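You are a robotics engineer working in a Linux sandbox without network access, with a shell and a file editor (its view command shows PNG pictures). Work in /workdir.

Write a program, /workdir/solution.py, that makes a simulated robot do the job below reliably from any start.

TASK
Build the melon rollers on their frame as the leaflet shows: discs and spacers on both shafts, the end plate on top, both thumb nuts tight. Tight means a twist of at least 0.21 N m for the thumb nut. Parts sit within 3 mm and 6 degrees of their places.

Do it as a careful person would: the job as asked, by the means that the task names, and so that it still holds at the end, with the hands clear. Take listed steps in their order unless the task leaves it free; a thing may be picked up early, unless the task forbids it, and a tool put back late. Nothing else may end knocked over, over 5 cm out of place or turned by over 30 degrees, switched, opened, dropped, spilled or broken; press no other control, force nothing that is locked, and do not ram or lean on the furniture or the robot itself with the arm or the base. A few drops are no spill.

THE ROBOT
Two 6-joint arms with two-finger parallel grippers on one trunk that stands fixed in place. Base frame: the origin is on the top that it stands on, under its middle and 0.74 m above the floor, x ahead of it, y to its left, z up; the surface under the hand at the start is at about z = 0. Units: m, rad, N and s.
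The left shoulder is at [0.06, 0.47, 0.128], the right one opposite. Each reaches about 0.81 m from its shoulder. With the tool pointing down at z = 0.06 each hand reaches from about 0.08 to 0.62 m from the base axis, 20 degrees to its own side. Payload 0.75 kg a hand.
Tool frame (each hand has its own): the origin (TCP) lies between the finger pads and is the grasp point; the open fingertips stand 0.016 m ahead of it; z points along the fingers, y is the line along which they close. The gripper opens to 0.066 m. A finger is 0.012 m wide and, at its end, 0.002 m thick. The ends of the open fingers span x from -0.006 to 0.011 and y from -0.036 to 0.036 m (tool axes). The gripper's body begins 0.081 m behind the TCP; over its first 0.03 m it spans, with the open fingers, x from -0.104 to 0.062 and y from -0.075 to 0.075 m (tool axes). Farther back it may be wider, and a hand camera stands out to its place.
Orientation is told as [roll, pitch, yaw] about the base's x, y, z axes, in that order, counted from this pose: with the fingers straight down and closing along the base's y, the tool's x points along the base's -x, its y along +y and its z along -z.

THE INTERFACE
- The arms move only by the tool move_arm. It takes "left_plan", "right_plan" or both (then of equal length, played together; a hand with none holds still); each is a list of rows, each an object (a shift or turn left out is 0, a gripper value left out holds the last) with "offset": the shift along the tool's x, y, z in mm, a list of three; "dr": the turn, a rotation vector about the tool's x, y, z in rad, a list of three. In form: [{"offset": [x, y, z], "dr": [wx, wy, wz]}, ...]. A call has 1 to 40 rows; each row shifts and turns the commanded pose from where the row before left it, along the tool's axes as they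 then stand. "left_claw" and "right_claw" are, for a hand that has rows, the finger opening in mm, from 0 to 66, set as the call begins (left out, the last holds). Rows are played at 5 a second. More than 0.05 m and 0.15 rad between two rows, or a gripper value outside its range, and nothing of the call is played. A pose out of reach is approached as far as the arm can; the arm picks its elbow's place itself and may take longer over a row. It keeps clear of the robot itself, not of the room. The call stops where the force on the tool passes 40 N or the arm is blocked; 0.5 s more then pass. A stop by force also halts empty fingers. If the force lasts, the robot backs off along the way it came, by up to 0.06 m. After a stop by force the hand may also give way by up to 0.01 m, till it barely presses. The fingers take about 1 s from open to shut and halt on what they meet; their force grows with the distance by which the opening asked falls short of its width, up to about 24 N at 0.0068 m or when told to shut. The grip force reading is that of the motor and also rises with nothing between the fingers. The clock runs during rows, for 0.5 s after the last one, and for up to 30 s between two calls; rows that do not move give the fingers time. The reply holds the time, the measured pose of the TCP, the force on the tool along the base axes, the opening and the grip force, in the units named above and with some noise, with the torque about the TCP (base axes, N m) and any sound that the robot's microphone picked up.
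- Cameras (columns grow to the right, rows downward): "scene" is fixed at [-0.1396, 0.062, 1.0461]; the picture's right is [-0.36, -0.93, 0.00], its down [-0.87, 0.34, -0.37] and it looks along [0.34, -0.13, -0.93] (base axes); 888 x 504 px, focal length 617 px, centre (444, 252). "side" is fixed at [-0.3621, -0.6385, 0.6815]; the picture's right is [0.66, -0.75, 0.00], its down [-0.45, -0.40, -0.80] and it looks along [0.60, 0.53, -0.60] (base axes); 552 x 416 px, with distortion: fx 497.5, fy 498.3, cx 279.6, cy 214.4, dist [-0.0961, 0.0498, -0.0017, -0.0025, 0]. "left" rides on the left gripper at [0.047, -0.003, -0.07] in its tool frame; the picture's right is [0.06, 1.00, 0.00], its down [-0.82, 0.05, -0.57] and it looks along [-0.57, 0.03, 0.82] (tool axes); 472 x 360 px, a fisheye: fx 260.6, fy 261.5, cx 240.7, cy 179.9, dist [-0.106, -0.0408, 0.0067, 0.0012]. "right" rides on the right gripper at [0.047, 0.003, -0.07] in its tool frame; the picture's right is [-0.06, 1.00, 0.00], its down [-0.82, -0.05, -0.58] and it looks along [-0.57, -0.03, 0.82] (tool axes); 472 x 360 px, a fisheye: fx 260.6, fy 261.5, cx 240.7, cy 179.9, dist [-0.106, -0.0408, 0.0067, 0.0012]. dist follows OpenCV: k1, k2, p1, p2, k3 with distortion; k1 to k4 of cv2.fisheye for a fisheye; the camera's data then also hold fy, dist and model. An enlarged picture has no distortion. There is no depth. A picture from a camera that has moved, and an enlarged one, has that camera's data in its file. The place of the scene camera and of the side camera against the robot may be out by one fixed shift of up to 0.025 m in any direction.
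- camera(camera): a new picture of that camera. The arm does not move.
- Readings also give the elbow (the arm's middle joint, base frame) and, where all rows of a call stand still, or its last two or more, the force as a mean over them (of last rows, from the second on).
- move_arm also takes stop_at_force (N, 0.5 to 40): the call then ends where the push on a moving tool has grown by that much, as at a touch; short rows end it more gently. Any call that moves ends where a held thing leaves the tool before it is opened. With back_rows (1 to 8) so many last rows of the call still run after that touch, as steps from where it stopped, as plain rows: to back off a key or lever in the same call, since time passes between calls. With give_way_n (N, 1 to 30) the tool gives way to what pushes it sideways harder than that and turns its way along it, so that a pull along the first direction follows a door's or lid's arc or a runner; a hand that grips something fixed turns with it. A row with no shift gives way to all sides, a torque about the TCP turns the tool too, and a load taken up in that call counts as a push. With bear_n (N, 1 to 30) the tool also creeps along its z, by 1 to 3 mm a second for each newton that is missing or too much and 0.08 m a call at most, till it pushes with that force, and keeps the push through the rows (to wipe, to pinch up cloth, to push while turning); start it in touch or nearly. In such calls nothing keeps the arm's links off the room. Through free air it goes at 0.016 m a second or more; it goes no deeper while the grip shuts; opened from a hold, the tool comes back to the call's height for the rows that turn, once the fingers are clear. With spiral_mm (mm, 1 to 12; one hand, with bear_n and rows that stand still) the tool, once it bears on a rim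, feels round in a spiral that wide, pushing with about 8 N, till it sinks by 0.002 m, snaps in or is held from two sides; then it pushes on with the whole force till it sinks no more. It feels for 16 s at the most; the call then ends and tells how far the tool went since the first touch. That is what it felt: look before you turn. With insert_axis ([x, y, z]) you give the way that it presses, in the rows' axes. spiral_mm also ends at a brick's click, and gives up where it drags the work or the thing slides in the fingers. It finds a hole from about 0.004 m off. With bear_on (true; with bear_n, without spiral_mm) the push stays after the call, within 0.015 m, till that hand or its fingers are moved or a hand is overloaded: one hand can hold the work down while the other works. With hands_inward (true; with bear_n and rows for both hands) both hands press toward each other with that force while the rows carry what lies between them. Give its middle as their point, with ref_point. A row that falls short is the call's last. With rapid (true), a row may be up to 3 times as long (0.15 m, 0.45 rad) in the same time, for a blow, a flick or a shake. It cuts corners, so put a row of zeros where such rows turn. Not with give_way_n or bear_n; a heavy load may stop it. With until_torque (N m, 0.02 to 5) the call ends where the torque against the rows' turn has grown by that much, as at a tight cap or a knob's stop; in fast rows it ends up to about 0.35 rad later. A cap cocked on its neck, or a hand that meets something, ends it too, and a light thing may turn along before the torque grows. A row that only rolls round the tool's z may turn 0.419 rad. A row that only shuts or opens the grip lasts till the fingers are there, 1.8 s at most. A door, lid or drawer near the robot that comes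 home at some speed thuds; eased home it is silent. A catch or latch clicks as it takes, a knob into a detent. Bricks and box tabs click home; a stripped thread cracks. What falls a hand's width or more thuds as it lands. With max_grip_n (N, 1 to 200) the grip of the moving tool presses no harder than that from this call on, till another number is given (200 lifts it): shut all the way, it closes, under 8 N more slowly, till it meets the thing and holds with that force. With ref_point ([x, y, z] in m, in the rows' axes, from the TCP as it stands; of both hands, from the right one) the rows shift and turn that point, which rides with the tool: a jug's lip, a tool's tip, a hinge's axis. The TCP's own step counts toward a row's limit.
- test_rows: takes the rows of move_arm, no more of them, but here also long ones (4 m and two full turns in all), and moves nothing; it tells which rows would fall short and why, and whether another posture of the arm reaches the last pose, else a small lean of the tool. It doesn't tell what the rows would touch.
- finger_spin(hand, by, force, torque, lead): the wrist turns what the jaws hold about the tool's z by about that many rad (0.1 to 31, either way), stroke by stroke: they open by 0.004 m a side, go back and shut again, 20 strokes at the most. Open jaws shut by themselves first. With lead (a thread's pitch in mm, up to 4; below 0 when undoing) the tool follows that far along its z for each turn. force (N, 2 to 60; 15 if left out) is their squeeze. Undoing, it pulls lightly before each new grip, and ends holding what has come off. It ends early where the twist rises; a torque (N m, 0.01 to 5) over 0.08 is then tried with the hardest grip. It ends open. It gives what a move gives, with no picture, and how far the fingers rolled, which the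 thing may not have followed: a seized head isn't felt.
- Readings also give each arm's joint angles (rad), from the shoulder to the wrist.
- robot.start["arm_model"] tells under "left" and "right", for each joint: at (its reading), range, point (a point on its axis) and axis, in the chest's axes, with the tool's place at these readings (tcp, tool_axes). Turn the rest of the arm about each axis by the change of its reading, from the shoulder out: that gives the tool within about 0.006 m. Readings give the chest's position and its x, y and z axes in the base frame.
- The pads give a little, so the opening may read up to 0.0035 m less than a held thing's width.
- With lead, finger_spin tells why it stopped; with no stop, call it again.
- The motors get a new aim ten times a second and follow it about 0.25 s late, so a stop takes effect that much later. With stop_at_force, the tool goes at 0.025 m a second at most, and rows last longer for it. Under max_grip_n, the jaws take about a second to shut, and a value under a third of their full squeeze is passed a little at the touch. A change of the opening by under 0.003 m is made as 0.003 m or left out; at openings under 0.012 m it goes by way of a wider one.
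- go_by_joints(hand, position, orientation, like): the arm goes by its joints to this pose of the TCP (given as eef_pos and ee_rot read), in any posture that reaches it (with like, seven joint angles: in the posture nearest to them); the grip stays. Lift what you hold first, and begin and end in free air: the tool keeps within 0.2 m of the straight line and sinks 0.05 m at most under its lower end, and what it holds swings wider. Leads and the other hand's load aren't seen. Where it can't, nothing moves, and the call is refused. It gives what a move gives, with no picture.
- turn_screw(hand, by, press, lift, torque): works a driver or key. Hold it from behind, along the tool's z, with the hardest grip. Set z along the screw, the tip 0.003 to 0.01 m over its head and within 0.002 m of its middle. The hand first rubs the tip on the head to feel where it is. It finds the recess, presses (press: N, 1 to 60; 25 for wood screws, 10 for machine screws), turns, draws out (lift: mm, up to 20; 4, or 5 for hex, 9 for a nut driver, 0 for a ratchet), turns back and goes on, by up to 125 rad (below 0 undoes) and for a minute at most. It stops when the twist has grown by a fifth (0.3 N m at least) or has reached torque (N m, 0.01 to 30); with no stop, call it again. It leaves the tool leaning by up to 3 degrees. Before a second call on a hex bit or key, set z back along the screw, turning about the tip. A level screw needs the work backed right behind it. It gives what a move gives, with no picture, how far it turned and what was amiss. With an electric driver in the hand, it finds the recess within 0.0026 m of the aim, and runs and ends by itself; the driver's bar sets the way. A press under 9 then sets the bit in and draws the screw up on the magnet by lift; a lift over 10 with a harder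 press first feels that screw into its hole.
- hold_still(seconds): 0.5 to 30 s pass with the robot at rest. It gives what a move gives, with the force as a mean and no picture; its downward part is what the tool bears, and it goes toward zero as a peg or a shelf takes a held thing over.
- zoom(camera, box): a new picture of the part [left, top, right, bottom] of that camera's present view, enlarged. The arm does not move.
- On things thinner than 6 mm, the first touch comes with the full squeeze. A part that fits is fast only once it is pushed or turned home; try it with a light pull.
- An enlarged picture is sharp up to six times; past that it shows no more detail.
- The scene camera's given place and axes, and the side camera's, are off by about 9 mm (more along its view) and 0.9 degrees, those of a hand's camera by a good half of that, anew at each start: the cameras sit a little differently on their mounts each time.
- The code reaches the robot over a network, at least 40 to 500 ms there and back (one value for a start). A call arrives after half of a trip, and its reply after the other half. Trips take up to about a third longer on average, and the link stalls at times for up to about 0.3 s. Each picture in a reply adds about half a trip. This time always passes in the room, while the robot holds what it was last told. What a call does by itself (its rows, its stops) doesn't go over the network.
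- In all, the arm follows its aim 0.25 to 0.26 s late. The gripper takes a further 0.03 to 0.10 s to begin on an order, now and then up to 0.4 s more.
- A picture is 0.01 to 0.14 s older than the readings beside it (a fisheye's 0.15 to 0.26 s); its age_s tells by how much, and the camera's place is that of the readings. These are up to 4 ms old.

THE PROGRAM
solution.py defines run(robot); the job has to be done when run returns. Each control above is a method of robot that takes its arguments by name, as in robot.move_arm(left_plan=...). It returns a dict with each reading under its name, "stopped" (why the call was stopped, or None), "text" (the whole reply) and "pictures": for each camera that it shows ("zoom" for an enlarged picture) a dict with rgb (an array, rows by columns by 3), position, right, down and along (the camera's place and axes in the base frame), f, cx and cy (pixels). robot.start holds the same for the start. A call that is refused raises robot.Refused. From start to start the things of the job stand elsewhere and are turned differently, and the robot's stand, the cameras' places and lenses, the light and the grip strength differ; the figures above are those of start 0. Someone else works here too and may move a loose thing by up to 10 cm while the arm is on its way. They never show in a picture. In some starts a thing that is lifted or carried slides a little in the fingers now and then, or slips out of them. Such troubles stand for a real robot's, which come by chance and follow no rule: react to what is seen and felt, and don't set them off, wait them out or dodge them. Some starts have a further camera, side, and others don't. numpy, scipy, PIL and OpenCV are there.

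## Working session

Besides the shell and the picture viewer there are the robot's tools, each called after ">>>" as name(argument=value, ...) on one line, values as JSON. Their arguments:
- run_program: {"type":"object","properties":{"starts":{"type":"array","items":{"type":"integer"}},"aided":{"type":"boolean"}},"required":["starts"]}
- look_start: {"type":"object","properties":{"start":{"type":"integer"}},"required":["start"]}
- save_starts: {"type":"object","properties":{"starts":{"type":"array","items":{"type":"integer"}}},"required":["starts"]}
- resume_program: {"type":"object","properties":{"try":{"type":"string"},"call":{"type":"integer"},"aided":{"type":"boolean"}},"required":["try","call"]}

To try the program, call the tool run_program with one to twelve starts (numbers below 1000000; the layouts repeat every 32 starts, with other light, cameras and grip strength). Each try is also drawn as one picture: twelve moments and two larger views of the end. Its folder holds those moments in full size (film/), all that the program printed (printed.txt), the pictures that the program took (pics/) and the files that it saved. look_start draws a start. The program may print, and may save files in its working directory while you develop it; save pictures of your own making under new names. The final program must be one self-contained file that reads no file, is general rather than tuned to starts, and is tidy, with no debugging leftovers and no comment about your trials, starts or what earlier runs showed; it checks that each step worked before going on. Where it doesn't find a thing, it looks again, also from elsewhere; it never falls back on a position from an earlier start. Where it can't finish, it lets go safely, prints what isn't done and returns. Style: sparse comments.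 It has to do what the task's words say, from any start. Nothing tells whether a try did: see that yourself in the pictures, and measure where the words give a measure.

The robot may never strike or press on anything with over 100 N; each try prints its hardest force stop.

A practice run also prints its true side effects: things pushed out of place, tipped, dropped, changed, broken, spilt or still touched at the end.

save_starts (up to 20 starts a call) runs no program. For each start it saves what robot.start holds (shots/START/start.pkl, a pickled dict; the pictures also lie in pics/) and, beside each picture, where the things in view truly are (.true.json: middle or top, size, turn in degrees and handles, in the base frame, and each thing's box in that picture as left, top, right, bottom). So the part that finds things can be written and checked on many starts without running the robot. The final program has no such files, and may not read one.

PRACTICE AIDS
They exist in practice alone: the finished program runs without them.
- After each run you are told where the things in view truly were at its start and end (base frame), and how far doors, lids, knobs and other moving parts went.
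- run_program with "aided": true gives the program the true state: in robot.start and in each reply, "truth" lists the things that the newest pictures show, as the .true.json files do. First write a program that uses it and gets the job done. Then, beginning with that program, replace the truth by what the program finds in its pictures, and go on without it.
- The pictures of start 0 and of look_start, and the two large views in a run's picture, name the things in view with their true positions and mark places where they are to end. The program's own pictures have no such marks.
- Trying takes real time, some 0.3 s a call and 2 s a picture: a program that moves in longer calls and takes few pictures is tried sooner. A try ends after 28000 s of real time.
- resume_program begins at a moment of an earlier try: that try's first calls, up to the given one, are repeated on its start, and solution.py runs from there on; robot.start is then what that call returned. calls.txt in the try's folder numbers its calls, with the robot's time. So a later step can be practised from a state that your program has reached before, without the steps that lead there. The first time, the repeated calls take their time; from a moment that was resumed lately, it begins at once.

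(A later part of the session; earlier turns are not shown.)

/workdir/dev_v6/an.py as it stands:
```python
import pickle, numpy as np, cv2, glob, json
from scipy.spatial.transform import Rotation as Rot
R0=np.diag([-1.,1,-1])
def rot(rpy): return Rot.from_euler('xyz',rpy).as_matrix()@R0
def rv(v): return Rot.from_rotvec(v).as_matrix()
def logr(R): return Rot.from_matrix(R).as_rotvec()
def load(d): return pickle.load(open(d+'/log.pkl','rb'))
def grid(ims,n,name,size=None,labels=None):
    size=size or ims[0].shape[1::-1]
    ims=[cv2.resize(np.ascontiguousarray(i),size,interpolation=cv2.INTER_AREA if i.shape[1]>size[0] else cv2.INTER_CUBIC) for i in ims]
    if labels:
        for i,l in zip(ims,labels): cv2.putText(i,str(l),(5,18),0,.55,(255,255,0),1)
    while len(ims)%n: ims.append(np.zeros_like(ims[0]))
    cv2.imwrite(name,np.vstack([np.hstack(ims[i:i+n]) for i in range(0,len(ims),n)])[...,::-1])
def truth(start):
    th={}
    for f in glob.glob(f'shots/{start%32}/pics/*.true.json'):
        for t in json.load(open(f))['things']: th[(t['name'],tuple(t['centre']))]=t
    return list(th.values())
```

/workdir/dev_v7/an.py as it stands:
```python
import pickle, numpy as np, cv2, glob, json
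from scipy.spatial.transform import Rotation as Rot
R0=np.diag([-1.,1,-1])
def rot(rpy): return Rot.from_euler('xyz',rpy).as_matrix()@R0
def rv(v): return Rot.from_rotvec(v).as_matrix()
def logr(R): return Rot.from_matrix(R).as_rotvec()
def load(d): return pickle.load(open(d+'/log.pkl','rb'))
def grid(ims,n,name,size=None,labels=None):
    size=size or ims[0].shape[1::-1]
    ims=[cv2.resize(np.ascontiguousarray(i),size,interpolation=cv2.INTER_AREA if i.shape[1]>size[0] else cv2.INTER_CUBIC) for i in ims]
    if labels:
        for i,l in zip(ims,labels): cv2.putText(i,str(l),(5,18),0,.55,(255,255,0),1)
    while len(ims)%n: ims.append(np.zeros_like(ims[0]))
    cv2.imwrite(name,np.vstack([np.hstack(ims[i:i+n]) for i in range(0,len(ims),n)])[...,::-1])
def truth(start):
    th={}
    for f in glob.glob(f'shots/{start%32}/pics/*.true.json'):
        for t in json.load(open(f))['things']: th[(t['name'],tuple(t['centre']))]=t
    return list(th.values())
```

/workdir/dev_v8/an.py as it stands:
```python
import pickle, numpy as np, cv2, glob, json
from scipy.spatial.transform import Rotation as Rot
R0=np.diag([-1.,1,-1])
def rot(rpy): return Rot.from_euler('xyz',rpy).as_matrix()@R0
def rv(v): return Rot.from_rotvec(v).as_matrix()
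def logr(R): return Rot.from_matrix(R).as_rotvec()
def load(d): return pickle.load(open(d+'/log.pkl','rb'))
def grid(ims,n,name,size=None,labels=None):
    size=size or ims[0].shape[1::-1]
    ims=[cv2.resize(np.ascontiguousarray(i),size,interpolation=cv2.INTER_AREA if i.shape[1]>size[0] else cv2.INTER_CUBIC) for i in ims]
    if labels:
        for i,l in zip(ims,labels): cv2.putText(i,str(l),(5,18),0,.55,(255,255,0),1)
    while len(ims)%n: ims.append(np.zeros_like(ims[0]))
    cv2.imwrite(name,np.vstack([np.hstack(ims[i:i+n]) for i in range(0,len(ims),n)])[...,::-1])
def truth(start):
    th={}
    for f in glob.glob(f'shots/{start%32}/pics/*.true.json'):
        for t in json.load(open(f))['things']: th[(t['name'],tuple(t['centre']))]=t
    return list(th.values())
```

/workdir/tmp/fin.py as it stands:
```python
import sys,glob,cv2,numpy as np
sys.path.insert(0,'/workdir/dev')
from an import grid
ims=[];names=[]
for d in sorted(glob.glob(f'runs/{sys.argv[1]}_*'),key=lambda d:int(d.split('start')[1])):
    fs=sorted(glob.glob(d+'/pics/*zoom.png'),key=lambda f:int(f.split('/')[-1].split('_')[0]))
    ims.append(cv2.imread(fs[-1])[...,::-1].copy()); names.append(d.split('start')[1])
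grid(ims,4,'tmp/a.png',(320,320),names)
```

>>> run_program(starts=[100013,101014,102007,103000,104026,105019,106012,107007,108000,109026,110019,111012])

```text
start 100013: the program ran to its end; ended at 1448 s after 860 calls; force stops 0; side effects: none; picture: runs/064_start100013/film.png
truly, at the start (base frame, m): large disc middle [0.401, -0.524, 0.009], turned 66.0 degrees; large disc middle [0.294, 0.048, 0.009], turned -130.0 degrees; medium disc middle [0.415, -0.311, 0.009], turned 140.0 degrees; medium disc middle [0.369, -0.158, 0.009], turned -116.0 degrees; small disc middle [0.381, -0.057, 0.009], turned 0.0 degrees; small disc middle [0.131, -0.288, 0.009], turned 159.0 degrees; spacer sleeve middle [0.112, 0.005, 0.01], turned -44.0 degrees; spacer sleeve middle [0.474, 0.238, 0.01], turned 165.0 degrees; small disc middle [0.196, -0.399, 0.009], turned 158.0 degrees; small disc middle [0.358, -0.412, 0.009], turned -35.0 degrees; medium disc middle [0.211, 0.297, 0.009], turned 61.0 degrees; medium disc middle [0.173, -0.069, 0.009], turned -76.0 degrees; large disc middle [0.232, 0.196, 0.009], turned -73.0 degrees; large disc middle [0.296, -0.29, 0.009], turned 7.0 degrees; end plate middle [0.469, -0.13, 0.006], turned 69.0 degrees; thumb nut middle [0.391, 0.098, 0.009], turned 93.0 degrees
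truly, at the end (base frame, m): large disc middle [0.276, -0.056, 0.021], turned 134.0 degrees; large disc middle [0.275, -0.143, 0.125], turned -166.0 degrees; medium disc middle [0.275, -0.143, 0.037], turned 165.0 degrees; medium disc middle [0.276, -0.056, 0.037], turned -106.0 degrees; small disc middle [0.275, -0.143, 0.091], turned 10.0 degrees; small disc middle [0.276, -0.055, 0.054], turned 151.0 degrees; spacer sleeve middle [0.275, -0.143, 0.073], turned -78.0 degrees; spacer sleeve middle [0.276, -0.056, 0.073], turned 106.0 degrees; small disc middle [0.276, -0.055, 0.091], turned 167.0 degrees; small disc middle [0.275, -0.144, 0.054], turned 14.0 degrees; medium disc middle [0.275, -0.056, 0.108], turned 14.0 degrees; medium disc middle [0.275, -0.143, 0.108], turned -92.0 degrees; large disc middle [0.275, -0.056, 0.125], turned -110.0 degrees; large disc middle [0.275, -0.144, 0.021], turned 31.0 degrees; end plate middle [0.275, -0.1, 0.142], turned 89.0 degrees; thumb nut middle [0.276, -0.055, 0.156], turned 111.0 degrees

start 101014: the program ran to its end; ended at 1792 s after 931 calls; force stops 0; side effects: none; picture: runs/064_start101014/film.png
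truly, at the start (base frame, m): large disc middle [0.222, -0.12, 0.009], turned -68.0 degrees; large disc middle [0.273, 0.086, 0.009], turned -18.0 degrees; medium disc middle [0.184, -0.29, 0.009], turned 170.0 degrees; medium disc middle [0.35, 0.363, 0.009], turned 160.0 degrees; small disc middle [0.275, 0.2, 0.009], turned 71.0 degrees; small disc middle [0.25, -0.23, 0.009], turned 173.0 degrees; spacer sleeve middle [0.367, 0.074, 0.01], turned 179.0 degrees; spacer sleeve middle [0.243, 0.333, 0.01], turned 34.0 degrees; small disc middle [0.326, -0.32, 0.009], turned -14.0 degrees; small disc middle [0.354, -0.18, 0.009], turned -151.0 degrees; medium disc middle [0.016, 0.243, 0.009], turned -99.0 degrees; medium disc middle [0.077, -0.305, 0.009], turned -4.0 degrees; large disc middle [0.417, 0.251, 0.009], turned 61.0 degrees; large disc middle [0.092, -0.231, 0.009], turned -74.0 degrees; end plate middle [0.361, -0.045, 0.006], turned -68.0 degrees; thumb nut middle [0.068, 0.175, 0.009], turned 142.0 degrees
truly, at the end (base frame, m): large disc middle [0.174, 0.006, 0.125], turned -54.0 degrees; large disc middle [0.176, 0.094, 0.125], turned -43.0 degrees; medium disc middle [0.175, 0.006, 0.037], turned -167.0 degrees; medium disc middle [0.175, 0.006, 0.108], turned 109.0 degrees; small disc middle [0.175, 0.094, 0.054], turned 54.0 degrees; small disc middle [0.175, 0.007, 0.054], turned -146.0 degrees; spacer sleeve middle [0.176, 0.094, 0.073], turned 151.0 degrees; spacer sleeve middle [0.175, 0.006, 0.073], turned -8.0 degrees; small disc middle [0.176, 0.094, 0.091], turned -37.0 degrees; small disc middle [0.175, 0.006, 0.091], turned -114.0 degrees; medium disc middle [0.175, 0.094, 0.037], turned -66.0 degrees; medium disc middle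 [0.175, 0.094, 0.108], turned -85.0 degrees; large disc middle [0.176, 0.094, 0.021], turned 5.0 degrees; large disc middle [0.174, 0.006, 0.021], turned -81.0 degrees; end plate middle [0.176, 0.05, 0.142], turned -91.0 degrees; thumb nut middle [0.175, 0.006, 0.156], turned -149.0 degrees
Trying the large disc again: the part is no longer there

start 102007: the program ran to its end; ended at 1437 s after 868 calls; force stops 0; side effects: none; picture: runs/064_start102007/film.png
truly, at the start (base frame, m): large disc middle [0.172, -0.094, 0.009], turned 156.0 degrees; large disc middle [0.338, 0.345, 0.009], turned 100.0 degrees; medium disc middle [0.06, -0.212, 0.009], turned 25.0 degrees; medium disc middle [0.171, 0.22, 0.009], turned 130.0 degrees; small disc middle [0.137, 0.078, 0.009], turned -14.0 degrees; small disc middle [0.25, -0.21, 0.009], turned 15.0 degrees; spacer sleeve middle [0.36, 0.452, 0.01], turned -110.0 degrees; spacer sleeve middle [0.199, 0.334, 0.01], turned 133.0 degrees; small disc middle [0.347, -0.218, 0.009], turned 77.0 degrees; small disc middle [0.397, -0.104, 0.009], turned -180.0 degrees; medium disc middle [0.392, 0.242, 0.009], turned -111.0 degrees; medium disc middle [0.421, 0.154, 0.009], turned 137.0 degrees; large disc middle [0.033, 0.095, 0.009], turned -121.0 degrees; large disc middle [0.277, -0.416, 0.009], turned -26.0 degrees; end plate middle [0.348, 0.002, 0.006], turned 2.0 degrees; thumb nut middle [0.416, 0.366, 0.009], turned -112.0 degrees
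truly, at the end (base frame, m): large disc middle [0.225, 0.007, 0.125], turned 162.0 degrees; large disc middle [0.225, 0.094, 0.021], turned 61.0 degrees; medium disc middle [0.224, 0.007, 0.037], turned -35.0 degrees; medium disc middle [0.225, 0.094, 0.108], turned 137.0 degrees; small disc middle [0.225, 0.095, 0.054], turned 5.0 degrees; small disc middle [0.225, 0.006, 0.091], turned -9.0 degrees; spacer sleeve middle [0.225, 0.095, 0.073], turned -175.0 degrees; spacer sleeve middle [0.224, 0.007, 0.073], turned 107.0 degrees; small disc middle [0.225, 0.007, 0.054], turned 68.0 degrees; small disc middle [0.225, 0.094, 0.091], turned -99.0 degrees; medium disc middle [0.225, 0.007, 0.108], turned -146.0 degrees; medium disc middle [0.225, 0.094, 0.037], turned 107.0 degrees; large disc middle [0.225, 0.095, 0.125], turned -96.0 degrees; large disc middle [0.224, 0.007, 0.021], turned -11.0 degrees; end plate middle [0.225, 0.051, 0.142], turned 89.0 degrees; thumb nut middle [0.225, 0.095, 0.156], turned -84.0 degrees

start 103000: the program ran to its end; ended at 1683 s after 920 calls; force stops 0; side effects: none; picture: runs/064_start103000/film.png
truly, at the start (base frame, m): large disc middle [0.046, -0.123, 0.009], turned -66.0 degrees; large disc middle [0.022, 0.18, 0.009], turned -41.0 degrees; medium disc middle [0.443, -0.269, 0.009], turned 146.0 degrees; medium disc middle [0.345, 0.448, 0.009], turned 41.0 degrees; small disc middle [0.126, 0.087, 0.009], turned 76.0 degrees; small disc middle [0.112, -0.006, 0.009], turned -67.0 degrees; spacer sleeve middle [0.32, 0.067, 0.01], turned -13.0 degrees; spacer sleeve middle [0.46, 0.142, 0.01], turned 136.0 degrees; small disc middle [0.338, -0.078, 0.009], turned 86.0 degrees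; small disc middle [0.291, -0.295, 0.009], turned 150.0 degrees; medium disc middle [0.15, 0.343, 0.009], turned -15.0 degrees; medium disc middle [0.239, -0.145, 0.009], turned -122.0 degrees; large disc middle [0.387, 0.266, 0.009], turned 80.0 degrees; large disc middle [0.102, -0.275, 0.009], turned -168.0 degrees; end plate middle [0.425, -0.006, 0.006], turned 71.0 degrees; thumb nut middle [0.217, 0.13, 0.009], turned 164.0 degrees
truly, at the end (base frame, m): large disc middle [0.225, -0.044, 0.125], turned -91.0 degrees; large disc middle [0.225, 0.044, 0.125], turned -11.0 degrees; medium disc middle [0.225, -0.044, 0.108], turned -176.0 degrees; medium disc middle [0.225, 0.045, 0.037], turned -25.0 degrees; small disc middle [0.225, 0.044, 0.054], turned 86.0 degrees; small disc middle [0.225, 0.044, 0.091], turned -45.0 degrees; spacer sleeve middle [0.225, -0.044, 0.073], turned -110.0 degrees; spacer sleeve middle [0.226, 0.044, 0.073], turned 92.0 degrees; small disc middle [0.224, -0.044, 0.091], turned 102.0 degrees; small disc middle [0.224, -0.044, 0.054], turned 178.0 degrees; medium disc middle [0.225, 0.044, 0.108], turned 35.0 degrees; medium disc middle [0.225, -0.044, 0.037], turned -128.0 degrees; large disc middle [0.226, 0.044, 0.021], turned 36.0 degrees; large disc middle [0.225, -0.044, 0.021], turned 176.0 degrees; end plate middle [0.224, 0.0, 0.142], turned 89.0 degrees; thumb nut middle [0.225, 0.044, 0.156], turned 113.0 degrees
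Trying the spacer again: the hand would fall short

start 104026: the program ran to its end; ended at 1662 s after 965 calls; force stops 0; side effects: none; picture: runs/064_start104026/film.png
truly, at the start (base frame, m): large disc middle [0.235, -0.296, 0.009], turned 61.0 degrees; large disc middle [0.448, 0.227, 0.009], turned -10.0 degrees; medium disc middle [0.367, -0.31, 0.009], turned -43.0 degrees; medium disc middle [0.227, 0.413, 0.009], turned -94.0 degrees; small disc middle [0.483, 0.153, 0.009], turned 144.0 degrees; small disc middle [0.426, -0.396, 0.009], turned 13.0 degrees; spacer sleeve middle [0.048, 0.114, 0.01], turned 82.0 degrees; spacer sleeve middle [0.234, 0.176, 0.01], turned 20.0 degrees; small disc middle [0.15, -0.166, 0.009], turned -139.0 degrees; small disc middle [0.446, -0.309, 0.009], turned 40.0 degrees; medium disc middle [0.308, 0.39, 0.009], turned -177.0 degrees; medium disc middle [0.496, 0.046, 0.009], turned 70.0 degrees; large disc middle [0.416, 0.068, 0.009], turned 177.0 degrees; large disc middle [0.08, -0.065, 0.009], turned -78.0 degrees; end plate middle [0.386, -0.061, 0.006], turned 98.0 degrees; thumb nut middle [0.286, 0.245, 0.009], turned 133.0 degrees
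truly, at the end (base frame, m): large disc middle [0.274, -0.044, 0.021], turned 74.0 degrees; large disc middle [0.276, 0.044, 0.021], turned -44.0 degrees; medium disc middle [0.274, -0.044, 0.037], turned -16.0 degrees; medium disc middle [0.275, 0.044, 0.108], turned -131.0 degrees; small disc middle [0.275, 0.044, 0.054], turned 121.0 degrees; small disc middle [0.274, -0.044, 0.091], turned 62.0 degrees; spacer sleeve middle [0.275, 0.044, 0.073], turned 105.0 degrees; spacer sleeve middle [0.274, -0.044, 0.073], turned -18.0 degrees; small disc middle [0.274, -0.044, 0.054], turned -153.0 degrees; small disc middle [0.276, 0.044, 0.091], turned 107.0 degrees; medium disc middle [0.276, 0.044, 0.037], turned 136.0 degrees; medium disc middle [0.274, -0.044, 0.108], turned 16.0 degrees; large disc middle [0.276, 0.044, 0.125], turned 161.0 degrees; large disc middle [0.275, -0.044, 0.125], turned -93.0 degrees; end plate middle [0.276, 0.0, 0.142], turned -91.0 degrees; thumb nut middle [0.275, 0.044, 0.156], turned 179.0 degrees

start 105019: the program ran to its end; ended at 1562 s after 878 calls; force stops 0; side effects: none; picture: runs/064_start105019/film.png
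truly, at the start (base frame, m): large disc middle [0.122, -0.171, 0.009], turned 19.0 degrees; large disc middle [0.285, 0.188, 0.009], turned -111.0 degrees; medium disc middle [0.264, -0.33, 0.009], turned -111.0 degrees; medium disc middle [0.07, 0.161, 0.009], turned 7.0 degrees; small disc middle [0.353, 0.275, 0.009], turned 147.0 degrees; small disc middle [0.595, -0.206, 0.009], turned -14.0 degrees; spacer sleeve middle [0.504, 0.36, 0.01], turned -155.0 degrees; spacer sleeve middle [0.512, 0.262, 0.01], turned -113.0 degrees; small disc middle [0.418, -0.157, 0.009], turned 123.0 degrees; small disc middle [0.404, -0.269, 0.009], turned 105.0 degrees; medium disc middle [0.194, 0.256, 0.009], turned 163.0 degrees; medium disc middle [0.192, -0.043, 0.009], turned -115.0 degrees; large disc middle [0.442, 0.143, 0.009], turned 42.0 degrees; large disc middle [0.373, -0.458, 0.009], turned -81.0 degrees; end plate middle [0.403, -0.001, 0.006], turned -90.0 degrees; thumb nut middle [0.338, 0.381, 0.009], turned -130.0 degrees
truly, at the end (base frame, m): large disc middle [0.274, -0.045, 0.021], turned 0.0 degrees; large disc middle [0.276, 0.043, 0.021], turned -121.0 degrees; medium disc middle [0.275, -0.044, 0.037], turned -75.0 degrees; medium disc middle [0.275, 0.043, 0.108], turned 35.0 degrees; small disc middle [0.275, 0.043, 0.054], turned 121.0 degrees; small disc middle [0.276, 0.044, 0.091], turned 51.0 degrees; spacer sleeve middle [0.276, 0.043, 0.073], turned 163.0 degrees; spacer sleeve middle [0.274, -0.044, 0.073], turned -169.0 degrees; small disc middle [0.274, -0.044, 0.091], turned -166.0 degrees; small disc middle [0.274, -0.044, 0.054], turned 135.0 degrees; medium disc middle [0.276, 0.043, 0.037], turned 165.0 degrees; medium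 disc middle [0.275, -0.045, 0.108], turned -128.0 degrees; large disc middle [0.276, 0.044, 0.125], turned 21.0 degrees; large disc middle [0.275, -0.044, 0.125], turned -22.0 degrees; end plate middle [0.276, 0.0, 0.142], turned 89.0 degrees; thumb nut middle [0.275, 0.043, 0.156], turned -113.0 degrees
Trying the small disc again: the part is no longer there

start 106012: the program ran to its end; ended at 1662 s after 874 calls; force stops 0; side effects: none; picture: runs/064_start106012/film.png
truly, at the start (base frame, m): large disc middle [0.011, -0.108, 0.009], turned -174.0 degrees; large disc middle [0.153, 0.098, 0.009], turned 168.0 degrees; medium disc middle [0.328, -0.166, 0.009], turned 104.0 degrees; medium disc middle [0.31, 0.428, 0.009], turned -41.0 degrees; small disc middle [0.087, 0.211, 0.009], turned -111.0 degrees; small disc middle [0.094, -0.039, 0.009], turned -114.0 degrees; spacer sleeve middle [0.175, 0.182, 0.01], turned -149.0 degrees; spacer sleeve middle [0.35, 0.15, 0.01], turned -129.0 degrees; small disc middle [0.37, -0.324, 0.009], turned 97.0 degrees; small disc middle [0.177, -0.383, 0.009], turned -63.0 degrees; medium disc middle [0.271, 0.108, 0.009], turned -60.0 degrees; medium disc middle [0.427, -0.153, 0.009], turned 117.0 degrees; large disc middle [0.297, 0.302, 0.009], turned -87.0 degrees; large disc middle [0.012, -0.314, 0.009], turned 130.0 degrees; end plate middle [0.378, -0.03, 0.006], turned -167.0 degrees; thumb nut middle [0.4, 0.299, 0.009], turned -20.0 degrees
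truly, at the end (base frame, m): large disc middle [0.225, -0.094, 0.021], turned 157.0 degrees; large disc middle [0.225, -0.093, 0.125], turned 168.0 degrees; medium disc middle [0.225, -0.094, 0.108], turned 125.0 degrees; medium disc middle [0.225, -0.005, 0.108], turned -142.0 degrees; small disc middle [0.226, -0.006, 0.054], turned -136.0 degrees; small disc middle [0.225, -0.094, 0.091], turned -127.0 degrees; spacer sleeve middle [0.226, -0.006, 0.073], turned 171.0 degrees; spacer sleeve middle [0.225, -0.093, 0.073], turned -177.0 degrees; small disc middle [0.225, -0.094, 0.054], turned 146.0 degrees; small disc middle [0.225, -0.006, 0.091], turned -12.0 degrees; medium disc middle [0.226, -0.006, 0.037], turned -112.0 degrees; medium disc middle [0.225, -0.093, 0.037], turned 145.0 degrees; large disc middle [0.225, -0.006, 0.021], turned -157.0 degrees; large disc middle [0.226, -0.006, 0.125], turned 113.0 degrees; end plate middle [0.225, -0.049, 0.142], turned -91.0 degrees; thumb nut middle [0.225, -0.005, 0.156], turned -8.0 degrees

start 107007: the program ran to its end; ended at 1311 s after 828 calls; force stops 0; side effects: none; picture: runs/064_start107007/film.png
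truly, at the start (base frame, m): large disc middle [0.236, -0.39, 0.009], turned 156.0 degrees; large disc middle [0.23, 0.193, 0.009], turned 33.0 degrees; medium disc middle [0.334, -0.169, 0.009], turned -8.0 degrees; medium disc middle [0.379, 0.334, 0.009], turned 159.0 degrees; small disc middle [0.456, 0.107, 0.009], turned -63.0 degrees; small disc middle [0.396, -0.279, 0.009], turned -142.0 degrees; spacer sleeve middle [0.17, 0.366, 0.01], turned 121.0 degrees; spacer sleeve middle [0.399, 0.256, 0.01], turned 89.0 degrees; small disc middle [0.195, -0.204, 0.009], turned -144.0 degrees; small disc middle [0.457, -0.133, 0.009], turned -106.0 degrees; medium disc middle [0.141, 0.01, 0.009], turned 159.0 degrees; medium disc middle [0.32, -0.423, 0.009], turned -112.0 degrees; large disc middle [0.329, 0.151, 0.009], turned 16.0 degrees; large disc middle [0.216, -0.296, 0.009], turned 34.0 degrees; end plate middle [0.328, -0.026, 0.006], turned 112.0 degrees; thumb nut middle [0.341, 0.248, 0.009], turned 45.0 degrees
truly, at the end (base frame, m): large disc middle [0.225, -0.094, 0.021], turned -154.0 degrees; large disc middle [0.226, -0.005, 0.125], turned 60.0 degrees; medium disc middle [0.225, -0.094, 0.037], turned 16.0 degrees; medium disc middle [0.225, -0.006, 0.037], turned 150.0 degrees; small disc middle [0.225, -0.005, 0.091], turned -123.0 degrees; small disc middle [0.225, -0.093, 0.054], turned -97.0 degrees; spacer sleeve middle [0.226, -0.005, 0.073], turned 73.0 degrees; spacer sleeve middle [0.225, -0.093, 0.073], turned 26.0 degrees; small disc middle [0.226, -0.005, 0.054], turned -143.0 degrees; small disc middle [0.225, -0.094, 0.091], turned -75.0 degrees; medium disc middle [0.226, -0.005, 0.108], turned 167.0 degrees; medium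 disc middle [0.225, -0.093, 0.108], turned -52.0 degrees; large disc middle [0.226, -0.006, 0.021], turned 46.0 degrees; large disc middle [0.224, -0.094, 0.125], turned 56.0 degrees; end plate middle [0.225, -0.05, 0.142], turned 90.0 degrees; thumb nut middle [0.226, -0.005, 0.156], turned 73.0 degrees

start 108000: the program ran to its end; ended at 1613 s after 976 calls; force stops 0; side effects: none; picture: runs/064_start108000/film.png
truly, at the start (base frame, m): large disc middle [0.068, -0.318, 0.009], turned 75.0 degrees; large disc middle [0.183, 0.231, 0.009], turned -59.0 degrees; medium disc middle [0.154, -0.344, 0.009], turned -88.0 degrees; medium disc middle [0.251, 0.117, 0.009], turned -142.0 degrees; small disc middle [0.353, 0.149, 0.009], turned -31.0 degrees; small disc middle [0.354, -0.49, 0.009], turned 153.0 degrees; spacer sleeve middle [0.432, 0.166, 0.01], turned 151.0 degrees; spacer sleeve middle [0.156, 0.363, 0.01], turned -83.0 degrees; small disc middle [0.238, -0.167, 0.009], turned 10.0 degrees; small disc middle [0.234, -0.236, 0.009], turned 53.0 degrees; medium disc middle [0.043, 0.294, 0.009], turned -42.0 degrees; medium disc middle [0.412, -0.087, 0.009], turned 121.0 degrees; large disc middle [0.4, 0.276, 0.009], turned -25.0 degrees; large disc middle [0.396, -0.235, 0.009], turned -74.0 degrees; end plate middle [0.32, -0.042, 0.006], turned -84.0 degrees; thumb nut middle [0.422, 0.036, 0.009], turned 8.0 degrees
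truly, at the end (base frame, m): large disc middle [0.224, -0.095, 0.125], turned 48.0 degrees; large disc middle [0.225, -0.006, 0.021], turned -106.0 degrees; medium disc middle [0.225, -0.095, 0.108], turned -71.0 degrees; medium disc middle [0.225, -0.006, 0.037], turned -106.0 degrees; small disc middle [0.226, -0.006, 0.054], turned -95.0 degrees; small disc middle [0.225, -0.094, 0.054], turned -127.0 degrees; spacer sleeve middle [0.225, -0.094, 0.073], turned 95.0 degrees; spacer sleeve middle [0.225, -0.007, 0.073], turned -155.0 degrees; small disc middle [0.225, -0.006, 0.091], turned 31.0 degrees; small disc middle [0.225, -0.094, 0.091], turned 70.0 degrees; medium disc middle [0.225, -0.006, 0.108], turned -16.0 degrees; medium disc middle [0.225, -0.094, 0.037], turned 143.0 degrees; large disc middle [0.225, -0.006, 0.125], turned -98.0 degrees; large disc middle [0.225, -0.094, 0.021], turned -37.0 degrees; end plate middle [0.225, -0.05, 0.142], turned -91.0 degrees; thumb nut middle [0.225, -0.006, 0.156], turned -179.0 degrees

start 109026: the program ran to its end; ended at 1596 s after 989 calls; force stops 0; side effects: none; picture: runs/064_start109026/film.png
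truly, at the start (base frame, m): large disc middle [0.409, -0.089, 0.009], turned -130.0 degrees; large disc middle [0.377, 0.399, 0.009], turned -109.0 degrees; medium disc middle [0.232, -0.099, 0.009], turned -90.0 degrees; medium disc middle [0.464, 0.333, 0.009], turned 27.0 degrees; small disc middle [0.327, 0.019, 0.009], turned -96.0 degrees; small disc middle [0.23, -0.235, 0.009], turned -53.0 degrees; spacer sleeve middle [0.032, 0.239, 0.01], turned -41.0 degrees; spacer sleeve middle [0.213, 0.49, 0.01], turned -97.0 degrees; small disc middle [0.146, -0.066, 0.009], turned -9.0 degrees; small disc middle [0.132, 0.134, 0.009], turned -37.0 degrees; medium disc middle [0.259, 0.279, 0.009], turned 148.0 degrees; medium disc middle [0.308, -0.188, 0.009], turned 38.0 degrees; large disc middle [0.232, 0.426, 0.009], turned 94.0 degrees; large disc middle [0.119, 0.024, 0.009], turned 127.0 degrees; end plate middle [0.359, 0.146, 0.006], turned -108.0 degrees; thumb nut middle [0.449, 0.183, 0.009], turned 103.0 degrees
truly, at the end (base frame, m): large disc middle [0.225, 0.143, 0.125], turned -67.0 degrees; large disc middle [0.225, 0.055, 0.021], turned -175.0 degrees; medium disc middle [0.225, 0.055, 0.108], turned -66.0 degrees; medium disc middle [0.226, 0.143, 0.037], turned -16.0 degrees; small disc middle [0.226, 0.143, 0.054], turned -106.0 degrees; small disc middle [0.225, 0.143, 0.091], turned -5.0 degrees; spacer sleeve middle [0.225, 0.056, 0.073], turned -26.0 degrees; spacer sleeve middle [0.225, 0.143, 0.073], turned -115.0 degrees; small disc middle [0.225, 0.056, 0.091], turned 4.0 degrees; small disc middle [0.225, 0.055, 0.054], turned -35.0 degrees; medium disc middle [0.225, 0.055, 0.037], turned 125.0 degrees; medium disc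 middle [0.225, 0.144, 0.108], turned 86.0 degrees; large disc middle [0.225, 0.056, 0.125], turned 39.0 degrees; large disc middle [0.226, 0.143, 0.021], turned 143.0 degrees; end plate middle [0.225, 0.099, 0.142], turned -90.0 degrees; thumb nut middle [0.225, 0.055, 0.156], turned 123.0 degrees
Trying the medium disc again: the part is no longer there

start 110019: the program ran to its end; ended at 1832 s after 1137 calls; force stops 0; side effects: none; picture: runs/064_start110019/film.png
truly, at the start (base frame, m): large disc middle [0.356, -0.377, 0.009], turned -159.0 degrees; large disc middle [0.314, 0.27, 0.009], turned 130.0 degrees; medium disc middle [0.171, -0.257, 0.009], turned 126.0 degrees; medium disc middle [0.202, 0.411, 0.009], turned -96.0 degrees; small disc middle [0.287, -0.026, 0.009], turned -89.0 degrees; small disc middle [0.322, -0.231, 0.009], turned 151.0 degrees; spacer sleeve middle [0.121, 0.088, 0.01], turned 77.0 degrees; spacer sleeve middle [0.414, 0.195, 0.01], turned -121.0 degrees; small disc middle [0.146, -0.369, 0.009], turned -146.0 degrees; small disc middle [0.208, -0.502, 0.009], turned 170.0 degrees; medium disc middle [0.358, 0.369, 0.009], turned 50.0 degrees; medium disc middle [0.369, -0.167, 0.009], turned 176.0 degrees; large disc middle [0.17, 0.254, 0.009], turned 34.0 degrees; large disc middle [0.133, -0.14, 0.009], turned -34.0 degrees; end plate middle [0.42, -0.017, 0.006], turned 78.0 degrees; thumb nut middle [0.468, 0.201, 0.009], turned -85.0 degrees
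truly, at the end (base frame, m): large disc middle [0.226, -0.094, 0.021], turned -96.0 degrees; large disc middle [0.225, -0.005, 0.021], turned 46.0 degrees; medium disc middle [0.225, -0.094, 0.108], turned 144.0 degrees; medium disc middle [0.226, -0.006, 0.108], turned -63.0 degrees; small disc middle [0.226, -0.005, 0.091], turned -41.0 degrees; small disc middle [0.225, -0.093, 0.054], turned 176.0 degrees; spacer sleeve middle [0.225, -0.093, 0.073], turned 61.0 degrees; spacer sleeve middle [0.226, -0.006, 0.073], turned -106.0 degrees; small disc middle [0.225, -0.006, 0.054], turned -121.0 degrees; small disc middle [0.225, -0.094, 0.091], turned -106.0 degrees; medium disc middle [0.226, -0.006, 0.037], turned -44.0 degrees; medium disc middle [0.225, -0.094, 0.037], turned -154.0 degrees; large disc middle [0.226, -0.005, 0.125], turned 69.0 degrees; large disc middle [0.225, -0.093, 0.125], turned -50.0 degrees; end plate middle [0.226, -0.049, 0.142], turned 90.0 degrees; thumb nut middle [0.226, -0.005, 0.156], turned -71.0 degrees
Trying the end plate again: stopped in row 7 (right hand): the held thing left the tool; the commanded pose is now the measured one
Trying the thumb nut again: the hand did not arrive

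start 111012: the program ran to its end; ended at 1488 s after 913 calls; force stops 0; side effects: none; picture: runs/064_start111012/film.png
truly, at the start (base frame, m): large disc middle [0.216, -0.213, 0.009], turned -123.0 degrees; large disc middle [0.148, 0.347, 0.009], turned -12.0 degrees; medium disc middle [0.372, -0.275, 0.009], turned 168.0 degrees; medium disc middle [0.062, 0.329, 0.009], turned 30.0 degrees; small disc middle [0.272, -0.087, 0.009], turned -128.0 degrees; small disc middle [0.298, -0.314, 0.009], turned 170.0 degrees; spacer sleeve middle [0.375, 0.339, 0.01], turned 86.0 degrees; spacer sleeve middle [0.256, 0.417, 0.01], turned -136.0 degrees; small disc middle [-0.028, -0.107, 0.009], turned 14.0 degrees; small disc middle [0.234, -0.458, 0.009], turned -25.0 degrees; medium disc middle [0.341, 0.194, 0.009], turned -117.0 degrees; medium disc middle [0.312, -0.163, 0.009], turned 165.0 degrees; large disc middle [0.164, 0.182, 0.009], turned -57.0 degrees; large disc middle [0.221, -0.301, 0.009], turned 48.0 degrees; end plate middle [0.31, 0.068, 0.006], turned -169.0 degrees; thumb nut middle [0.011, 0.221, 0.009], turned 86.0 degrees
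truly, at the end (base frame, m): large disc middle [0.175, -0.044, 0.125], turned -102.0 degrees; large disc middle [0.175, 0.044, 0.125], turned 69.0 degrees; medium disc middle [0.175, -0.044, 0.108], turned -145.0 degrees; medium disc middle [0.176, 0.044, 0.108], turned -90.0 degrees; small disc middle [0.175, 0.044, 0.054], turned -33.0 degrees; small disc middle [0.175, -0.043, 0.054], turned -146.0 degrees; spacer sleeve middle [0.175, 0.044, 0.073], turned 40.0 degrees; spacer sleeve middle [0.175, -0.044, 0.073], turned -122.0 degrees; small disc middle [0.176, 0.044, 0.091], turned -18.0 degrees; small disc middle [0.175, -0.044, 0.091], turned 40.0 degrees; medium disc middle [0.176, 0.044, 0.037], turned -146.0 degrees; medium disc middle [0.174, -0.044, 0.037], turned -170.0 degrees; large disc middle [0.175, 0.044, 0.021], turned -56.0 degrees; large disc middle [0.175, -0.044, 0.021], turned 81.0 degrees; end plate middle [0.175, 0.0, 0.142], turned 89.0 degrees; thumb nut middle [0.175, 0.044, 0.156], turned 178.0 degrees
```

```bash
cd /workdir && cmp solution.py tmp/final_f.py && echo same && wc -l solution.py && python tmp/fin.py 064; ls runs | tail -15
```

```text
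same
1484 solution.py
063_start89021
063_start90017
063_start91013
064_start100013
064_start101014
064_start102007
064_start103000
064_start104026
064_start105019
064_start106012
064_start107007
064_start108000
064_start109026
064_start110019
064_start111012
```

```bash
cd /workdir && cat runs/064_start110019/printed.txt; wc -l runs/064_start110019/calls.txt; cat tmp/ev.py; echo ----; cat tmp/ev2.py; echo ----; cat tmp/v2.py
```

```text
Trying the end plate again: stopped in row 7 (right hand): the held thing left the tool; the commanded pose is now the measured one
Trying the thumb nut again: the hand did not arrive
1137 runs/064_start110019/calls.txt
import glob,json,sys,numpy as np
for d in sorted(glob.glob(f'runs/{sys.argv[1]}_*'),key=lambda d:int(d.split('start')[1])):
    s=json.load(open(d+'/pics/000_scene.json'))['position']
    sc=[int(f.split('/')[-1].split('_')[0]) for f in glob.glob(d+'/pics/*_zoom.json') if np.allclose(json.load(open(f))['position'],s,atol=.002)]
    print(d[5:],sorted(sc)[4::4],[l.split()[0] for l in open(d+'/calls.txt') if 'go_by' in l], len(glob.glob(d+'/pics/*_zoom.json')), sum('zoom' in l for l in open(d+'/calls.txt')))
----
import sys,glob
d=glob.glob(f'runs/{sys.argv[1]}*')[0]
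L=[l.split() for l in open(d+'/calls.txt')]
for c in map(int,sys.argv[2:]):
    print(c,' '.join(f"{l[0]}:{l[-1][:4]}({float(l[1])-float(L[i-1][1]):.1f})" for i,l in enumerate(L) if c-14<=int(l[0])<=c+14))
----
exec(open('/workdir/dev/env.py').read())
d=glob.glob(f'/workdir/runs/{sys.argv[1]}*')[0]; calls=list(map(int,sys.argv[2:]))
class J: dir=d
def raw(call):
    zs=[int(l.split()[0]) for l in open(d+'/calls.txt') if l.split()[-1]=='zoom']; fs=sorted(glob.glob(d+'/pics/*zoom.png'),key=lambda f:int(f.split('/')[-1].split('_')[0]))
    return cv2.imread(fs[zs.index(call)-len(zs)+len(fs)])[...,::-1].copy()
grid([raw(c) for c in calls],min(3,len(calls)),'tmp/a.png',(420,420),calls)
```

View /workdir/tmp/a.png

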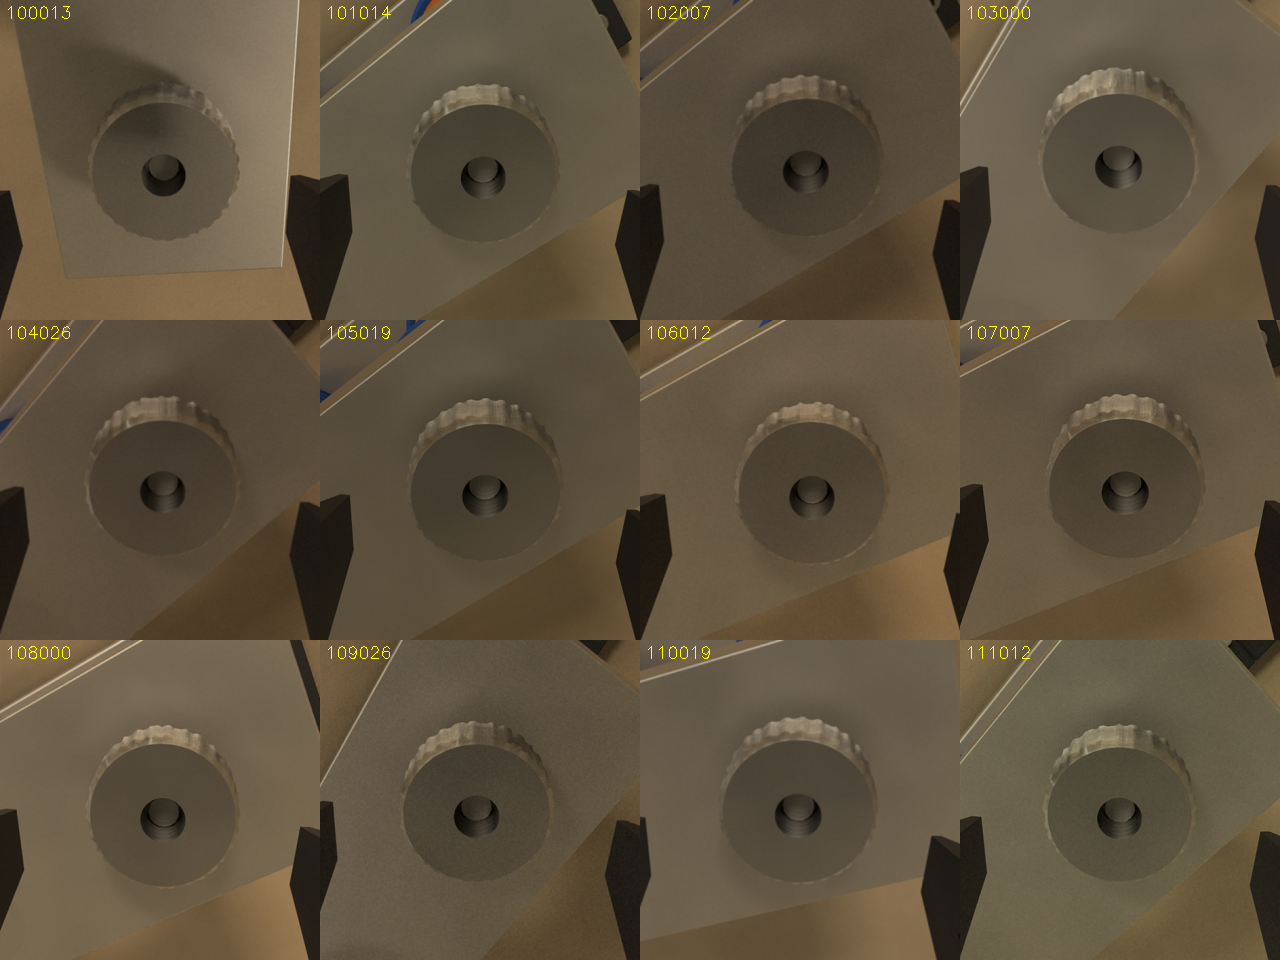

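```bash
cd /workdir && grep -n "did not arrive" -B28 -A6 solution.py | head -120; awk '{print $1,$2,$NF}' runs/064_start110019/calls.txt | awk '$3!="move_arm" && $3!="test_rows"' | tail -90 | tr '\n' ';'
```

```text
211-        angles = Rotation.from_matrix(R @ DOWN).as_euler('xyz')
212-        with suppress(self.robot.Refused):
213-            self.read(self.robot.go_by_joints(hand=self.name, position=p.tolist(), orientation=angles.tolist(),
214-                                              like=list(self.reply[self.name + '_joint angles'])))
215-            self.cmd, self.adrift = (p, R), False
216-
217-    def rows(self, poses):
218-        rows, (p0, R0) = [], self.cmd
219-        for p, R in poses:
220-            n = int(max(norm(p - p0) / .0495, norm(logr(R0.T @ R)) / .148)) + 1
221-            turn, shift = logr(R0.T @ R) / n, (p - p0) / n
222-            for _ in range(n):
223-                row = {'offset': (R0.T @ shift / MM).tolist(), 'dr': turn.tolist()}
224-                p0, R0 = p0 + shift, R0 @ rv(turn)
225-                rows.append((row, (p0, R0)))
226-        return rows
227-
228-    def follow(self, path, claw=None, free=True):
229-        """Leads the joints along the path, with the friction fed forward."""
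230-        path = np.array(path)
231-        steps = np.diff(np.vstack([self.q, path]), axis=0)
232-        ways = np.clip(steps * len(path) ** .5 / .0015, -1, 1)
233-        aims = list(path + self.lead(path, ways))
234-        rows = self.rows([fk(self.shoulder, q) for q in aims + [aims[-1], path[-1] + self.lead(path[-1], 0)]])
235-        for i in range(0, len(rows), 40):
236-            self.send([row for row, _ in rows[i:i + 40]], rows[i:i + 40][-1][1], claw)
237-        if free and abs(path[-1] - self.q).max() > .08:
238-            self.adrift = True
239:            raise Setback('the hand did not arrive')
240-        if free:
241-            self.learn(path[-1], ways[-1], abs(steps).sum(0).max())
242-
243-    def sweep(self, q, claw=None):
244-        """Moves all joints evenly, with the tool arching over the shafts as high as the arm's reach allows."""
245-        change, start, end = q - self.q, self.pose[0], fk(self.shoulder, q + self.offsets)[0]
738 1189.1 zoom;739 1189.5 zoom;752 1210.8 hold_still;753 1211.0 zoom;756 1223.2 hold_still;757 1223.3 zoom;760 1227.1 hold_still;761 1227.2 zoom;769 1241.9 hold_still;770 1242.0 zoom;771 1242.3 zoom;785 1265.4 hold_still;786 1265.6 zoom;789 1275.2 hold_still;790 1275.4 zoom;793 1279.3 hold_still;794 1279.4 zoom;804 1297.5 hold_still;805 1297.6 zoom;807 1302.1 hold_still;808 1302.2 zoom;810 1306.9 hold_still;811 1307.0 zoom;813 1310.7 zoom;814 1311.0 zoom;815 1311.2 zoom;816 1311.5 zoom;818 1318.3 hold_still;819 1318.5 zoom;822 1322.4 hold_still;823 1322.6 zoom;835 1342.1 hold_still;836 1342.3 zoom;843 1354.2 hold_still;844 1354.3 zoom;845 1354.6 zoom;847 1358.6 hold_still;848 1358.7 zoom;851 1362.5 hold_still;852 1362.6 zoom;864 1381.4 hold_still;865 1381.5 zoom;876 1398.7 hold_still;877 1398.8 zoom;879 1403.5 hold_still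;880 1403.7 zoom;883 1407.5 hold_still;884 1407.6 zoom;896 1426.2 hold_still;897 1426.3 zoom;904 1439.5 hold_still;905 1439.6 zoom;908 1443.4 hold_still;909 1443.5 zoom;917 1458.7 hold_still;918 1458.8 zoom;919 1459.2 zoom;927 1471.7 hold_still;928 1471.9 zoom;931 1476.7 hold_still;932 1476.9 zoom;937 1484.4 hold_still;938 1484.5 zoom;1001 1605.2 hold_still;1002 1605.3 zoom;1005 1614.1 hold_still;1006 1614.2 zoom;1009 1618.2 hold_still;1010 1618.3 zoom;1023 1639.2 hold_still;1024 1639.4 zoom;1025 1639.8 zoom;1027 1642.2 go_by_joints;1030 1647.9 hold_still;1031 1648.0 zoom;1038 1659.6 hold_still;1039 1659.8 zoom;1042 1663.8 hold_still;1043 1663.9 zoom;1051 1677.5 hold_still;1052 1677.7 zoom;1053 1678.0 zoom;1063 1693.3 hold_still;1064 1693.4 zoom;1074 1708.1 hold_still;1075 1708.2 zoom;1080 1716.8 hold_still;1081 1717.0 zoom;1135 1827.4 hold_still;1136 1827.5 zoom;
```

```bash
cd /workdir && sed -n 1001,1034p runs/064_start110019/calls.txt; python tmp/v2.py 064_start110019 1002 1010 1024 1025 1031 1039 1043 1052 1064; ls runs/064_start110019 runs/064_start110019/film
```

```text
1001 1605.2 s hold_still
1002 1605.3 s zoom
1003 1609.5 s move_arm
1004 1613.0 s move_arm
1005 1614.1 s hold_still
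1006 1614.2 s zoom
1007 1614.6 s test_rows
1008 1617.0 s move_arm
1009 1618.2 s hold_still
1010 1618.3 s zoom
1011 1619.7 s move_arm
1012 1620.9 s move_arm
1013 1622.2 s move_arm
1014 1623.4 s move_arm
1015 1624.7 s move_arm
1016 1626.3 s move_arm
1017 1627.6 s move_arm
1018 1628.8 s move_arm
1019 1630.0 s move_arm
1020 1631.4 s move_arm
1021 1634.0 s move_arm
1022 1638.1 s move_arm
1023 1639.2 s hold_still
1024 1639.4 s zoom
1025 1639.8 s zoom
1026 1641.3 s move_arm
1027 1642.2 s go_by_joints
1028 1643.7 s move_arm
1029 1646.7 s move_arm
1030 1647.9 s hold_still
1031 1648.0 s zoom
1032 1648.4 s test_rows
1033 1651.0 s move_arm
1034 1652.7 s move_arm
runs/064_start110019:
calls.txt
film
film.png
pics
printed.txt
solution.py

runs/064_start110019/film:
00_0s.png
01_47s.png
02_99s.png
03_183s.png
04_284s.png
05_436s.png
06_668s.png
07_827s.png
08_1019s.png
09_1259s.png
10_1547s.png
11_1832s.png
```

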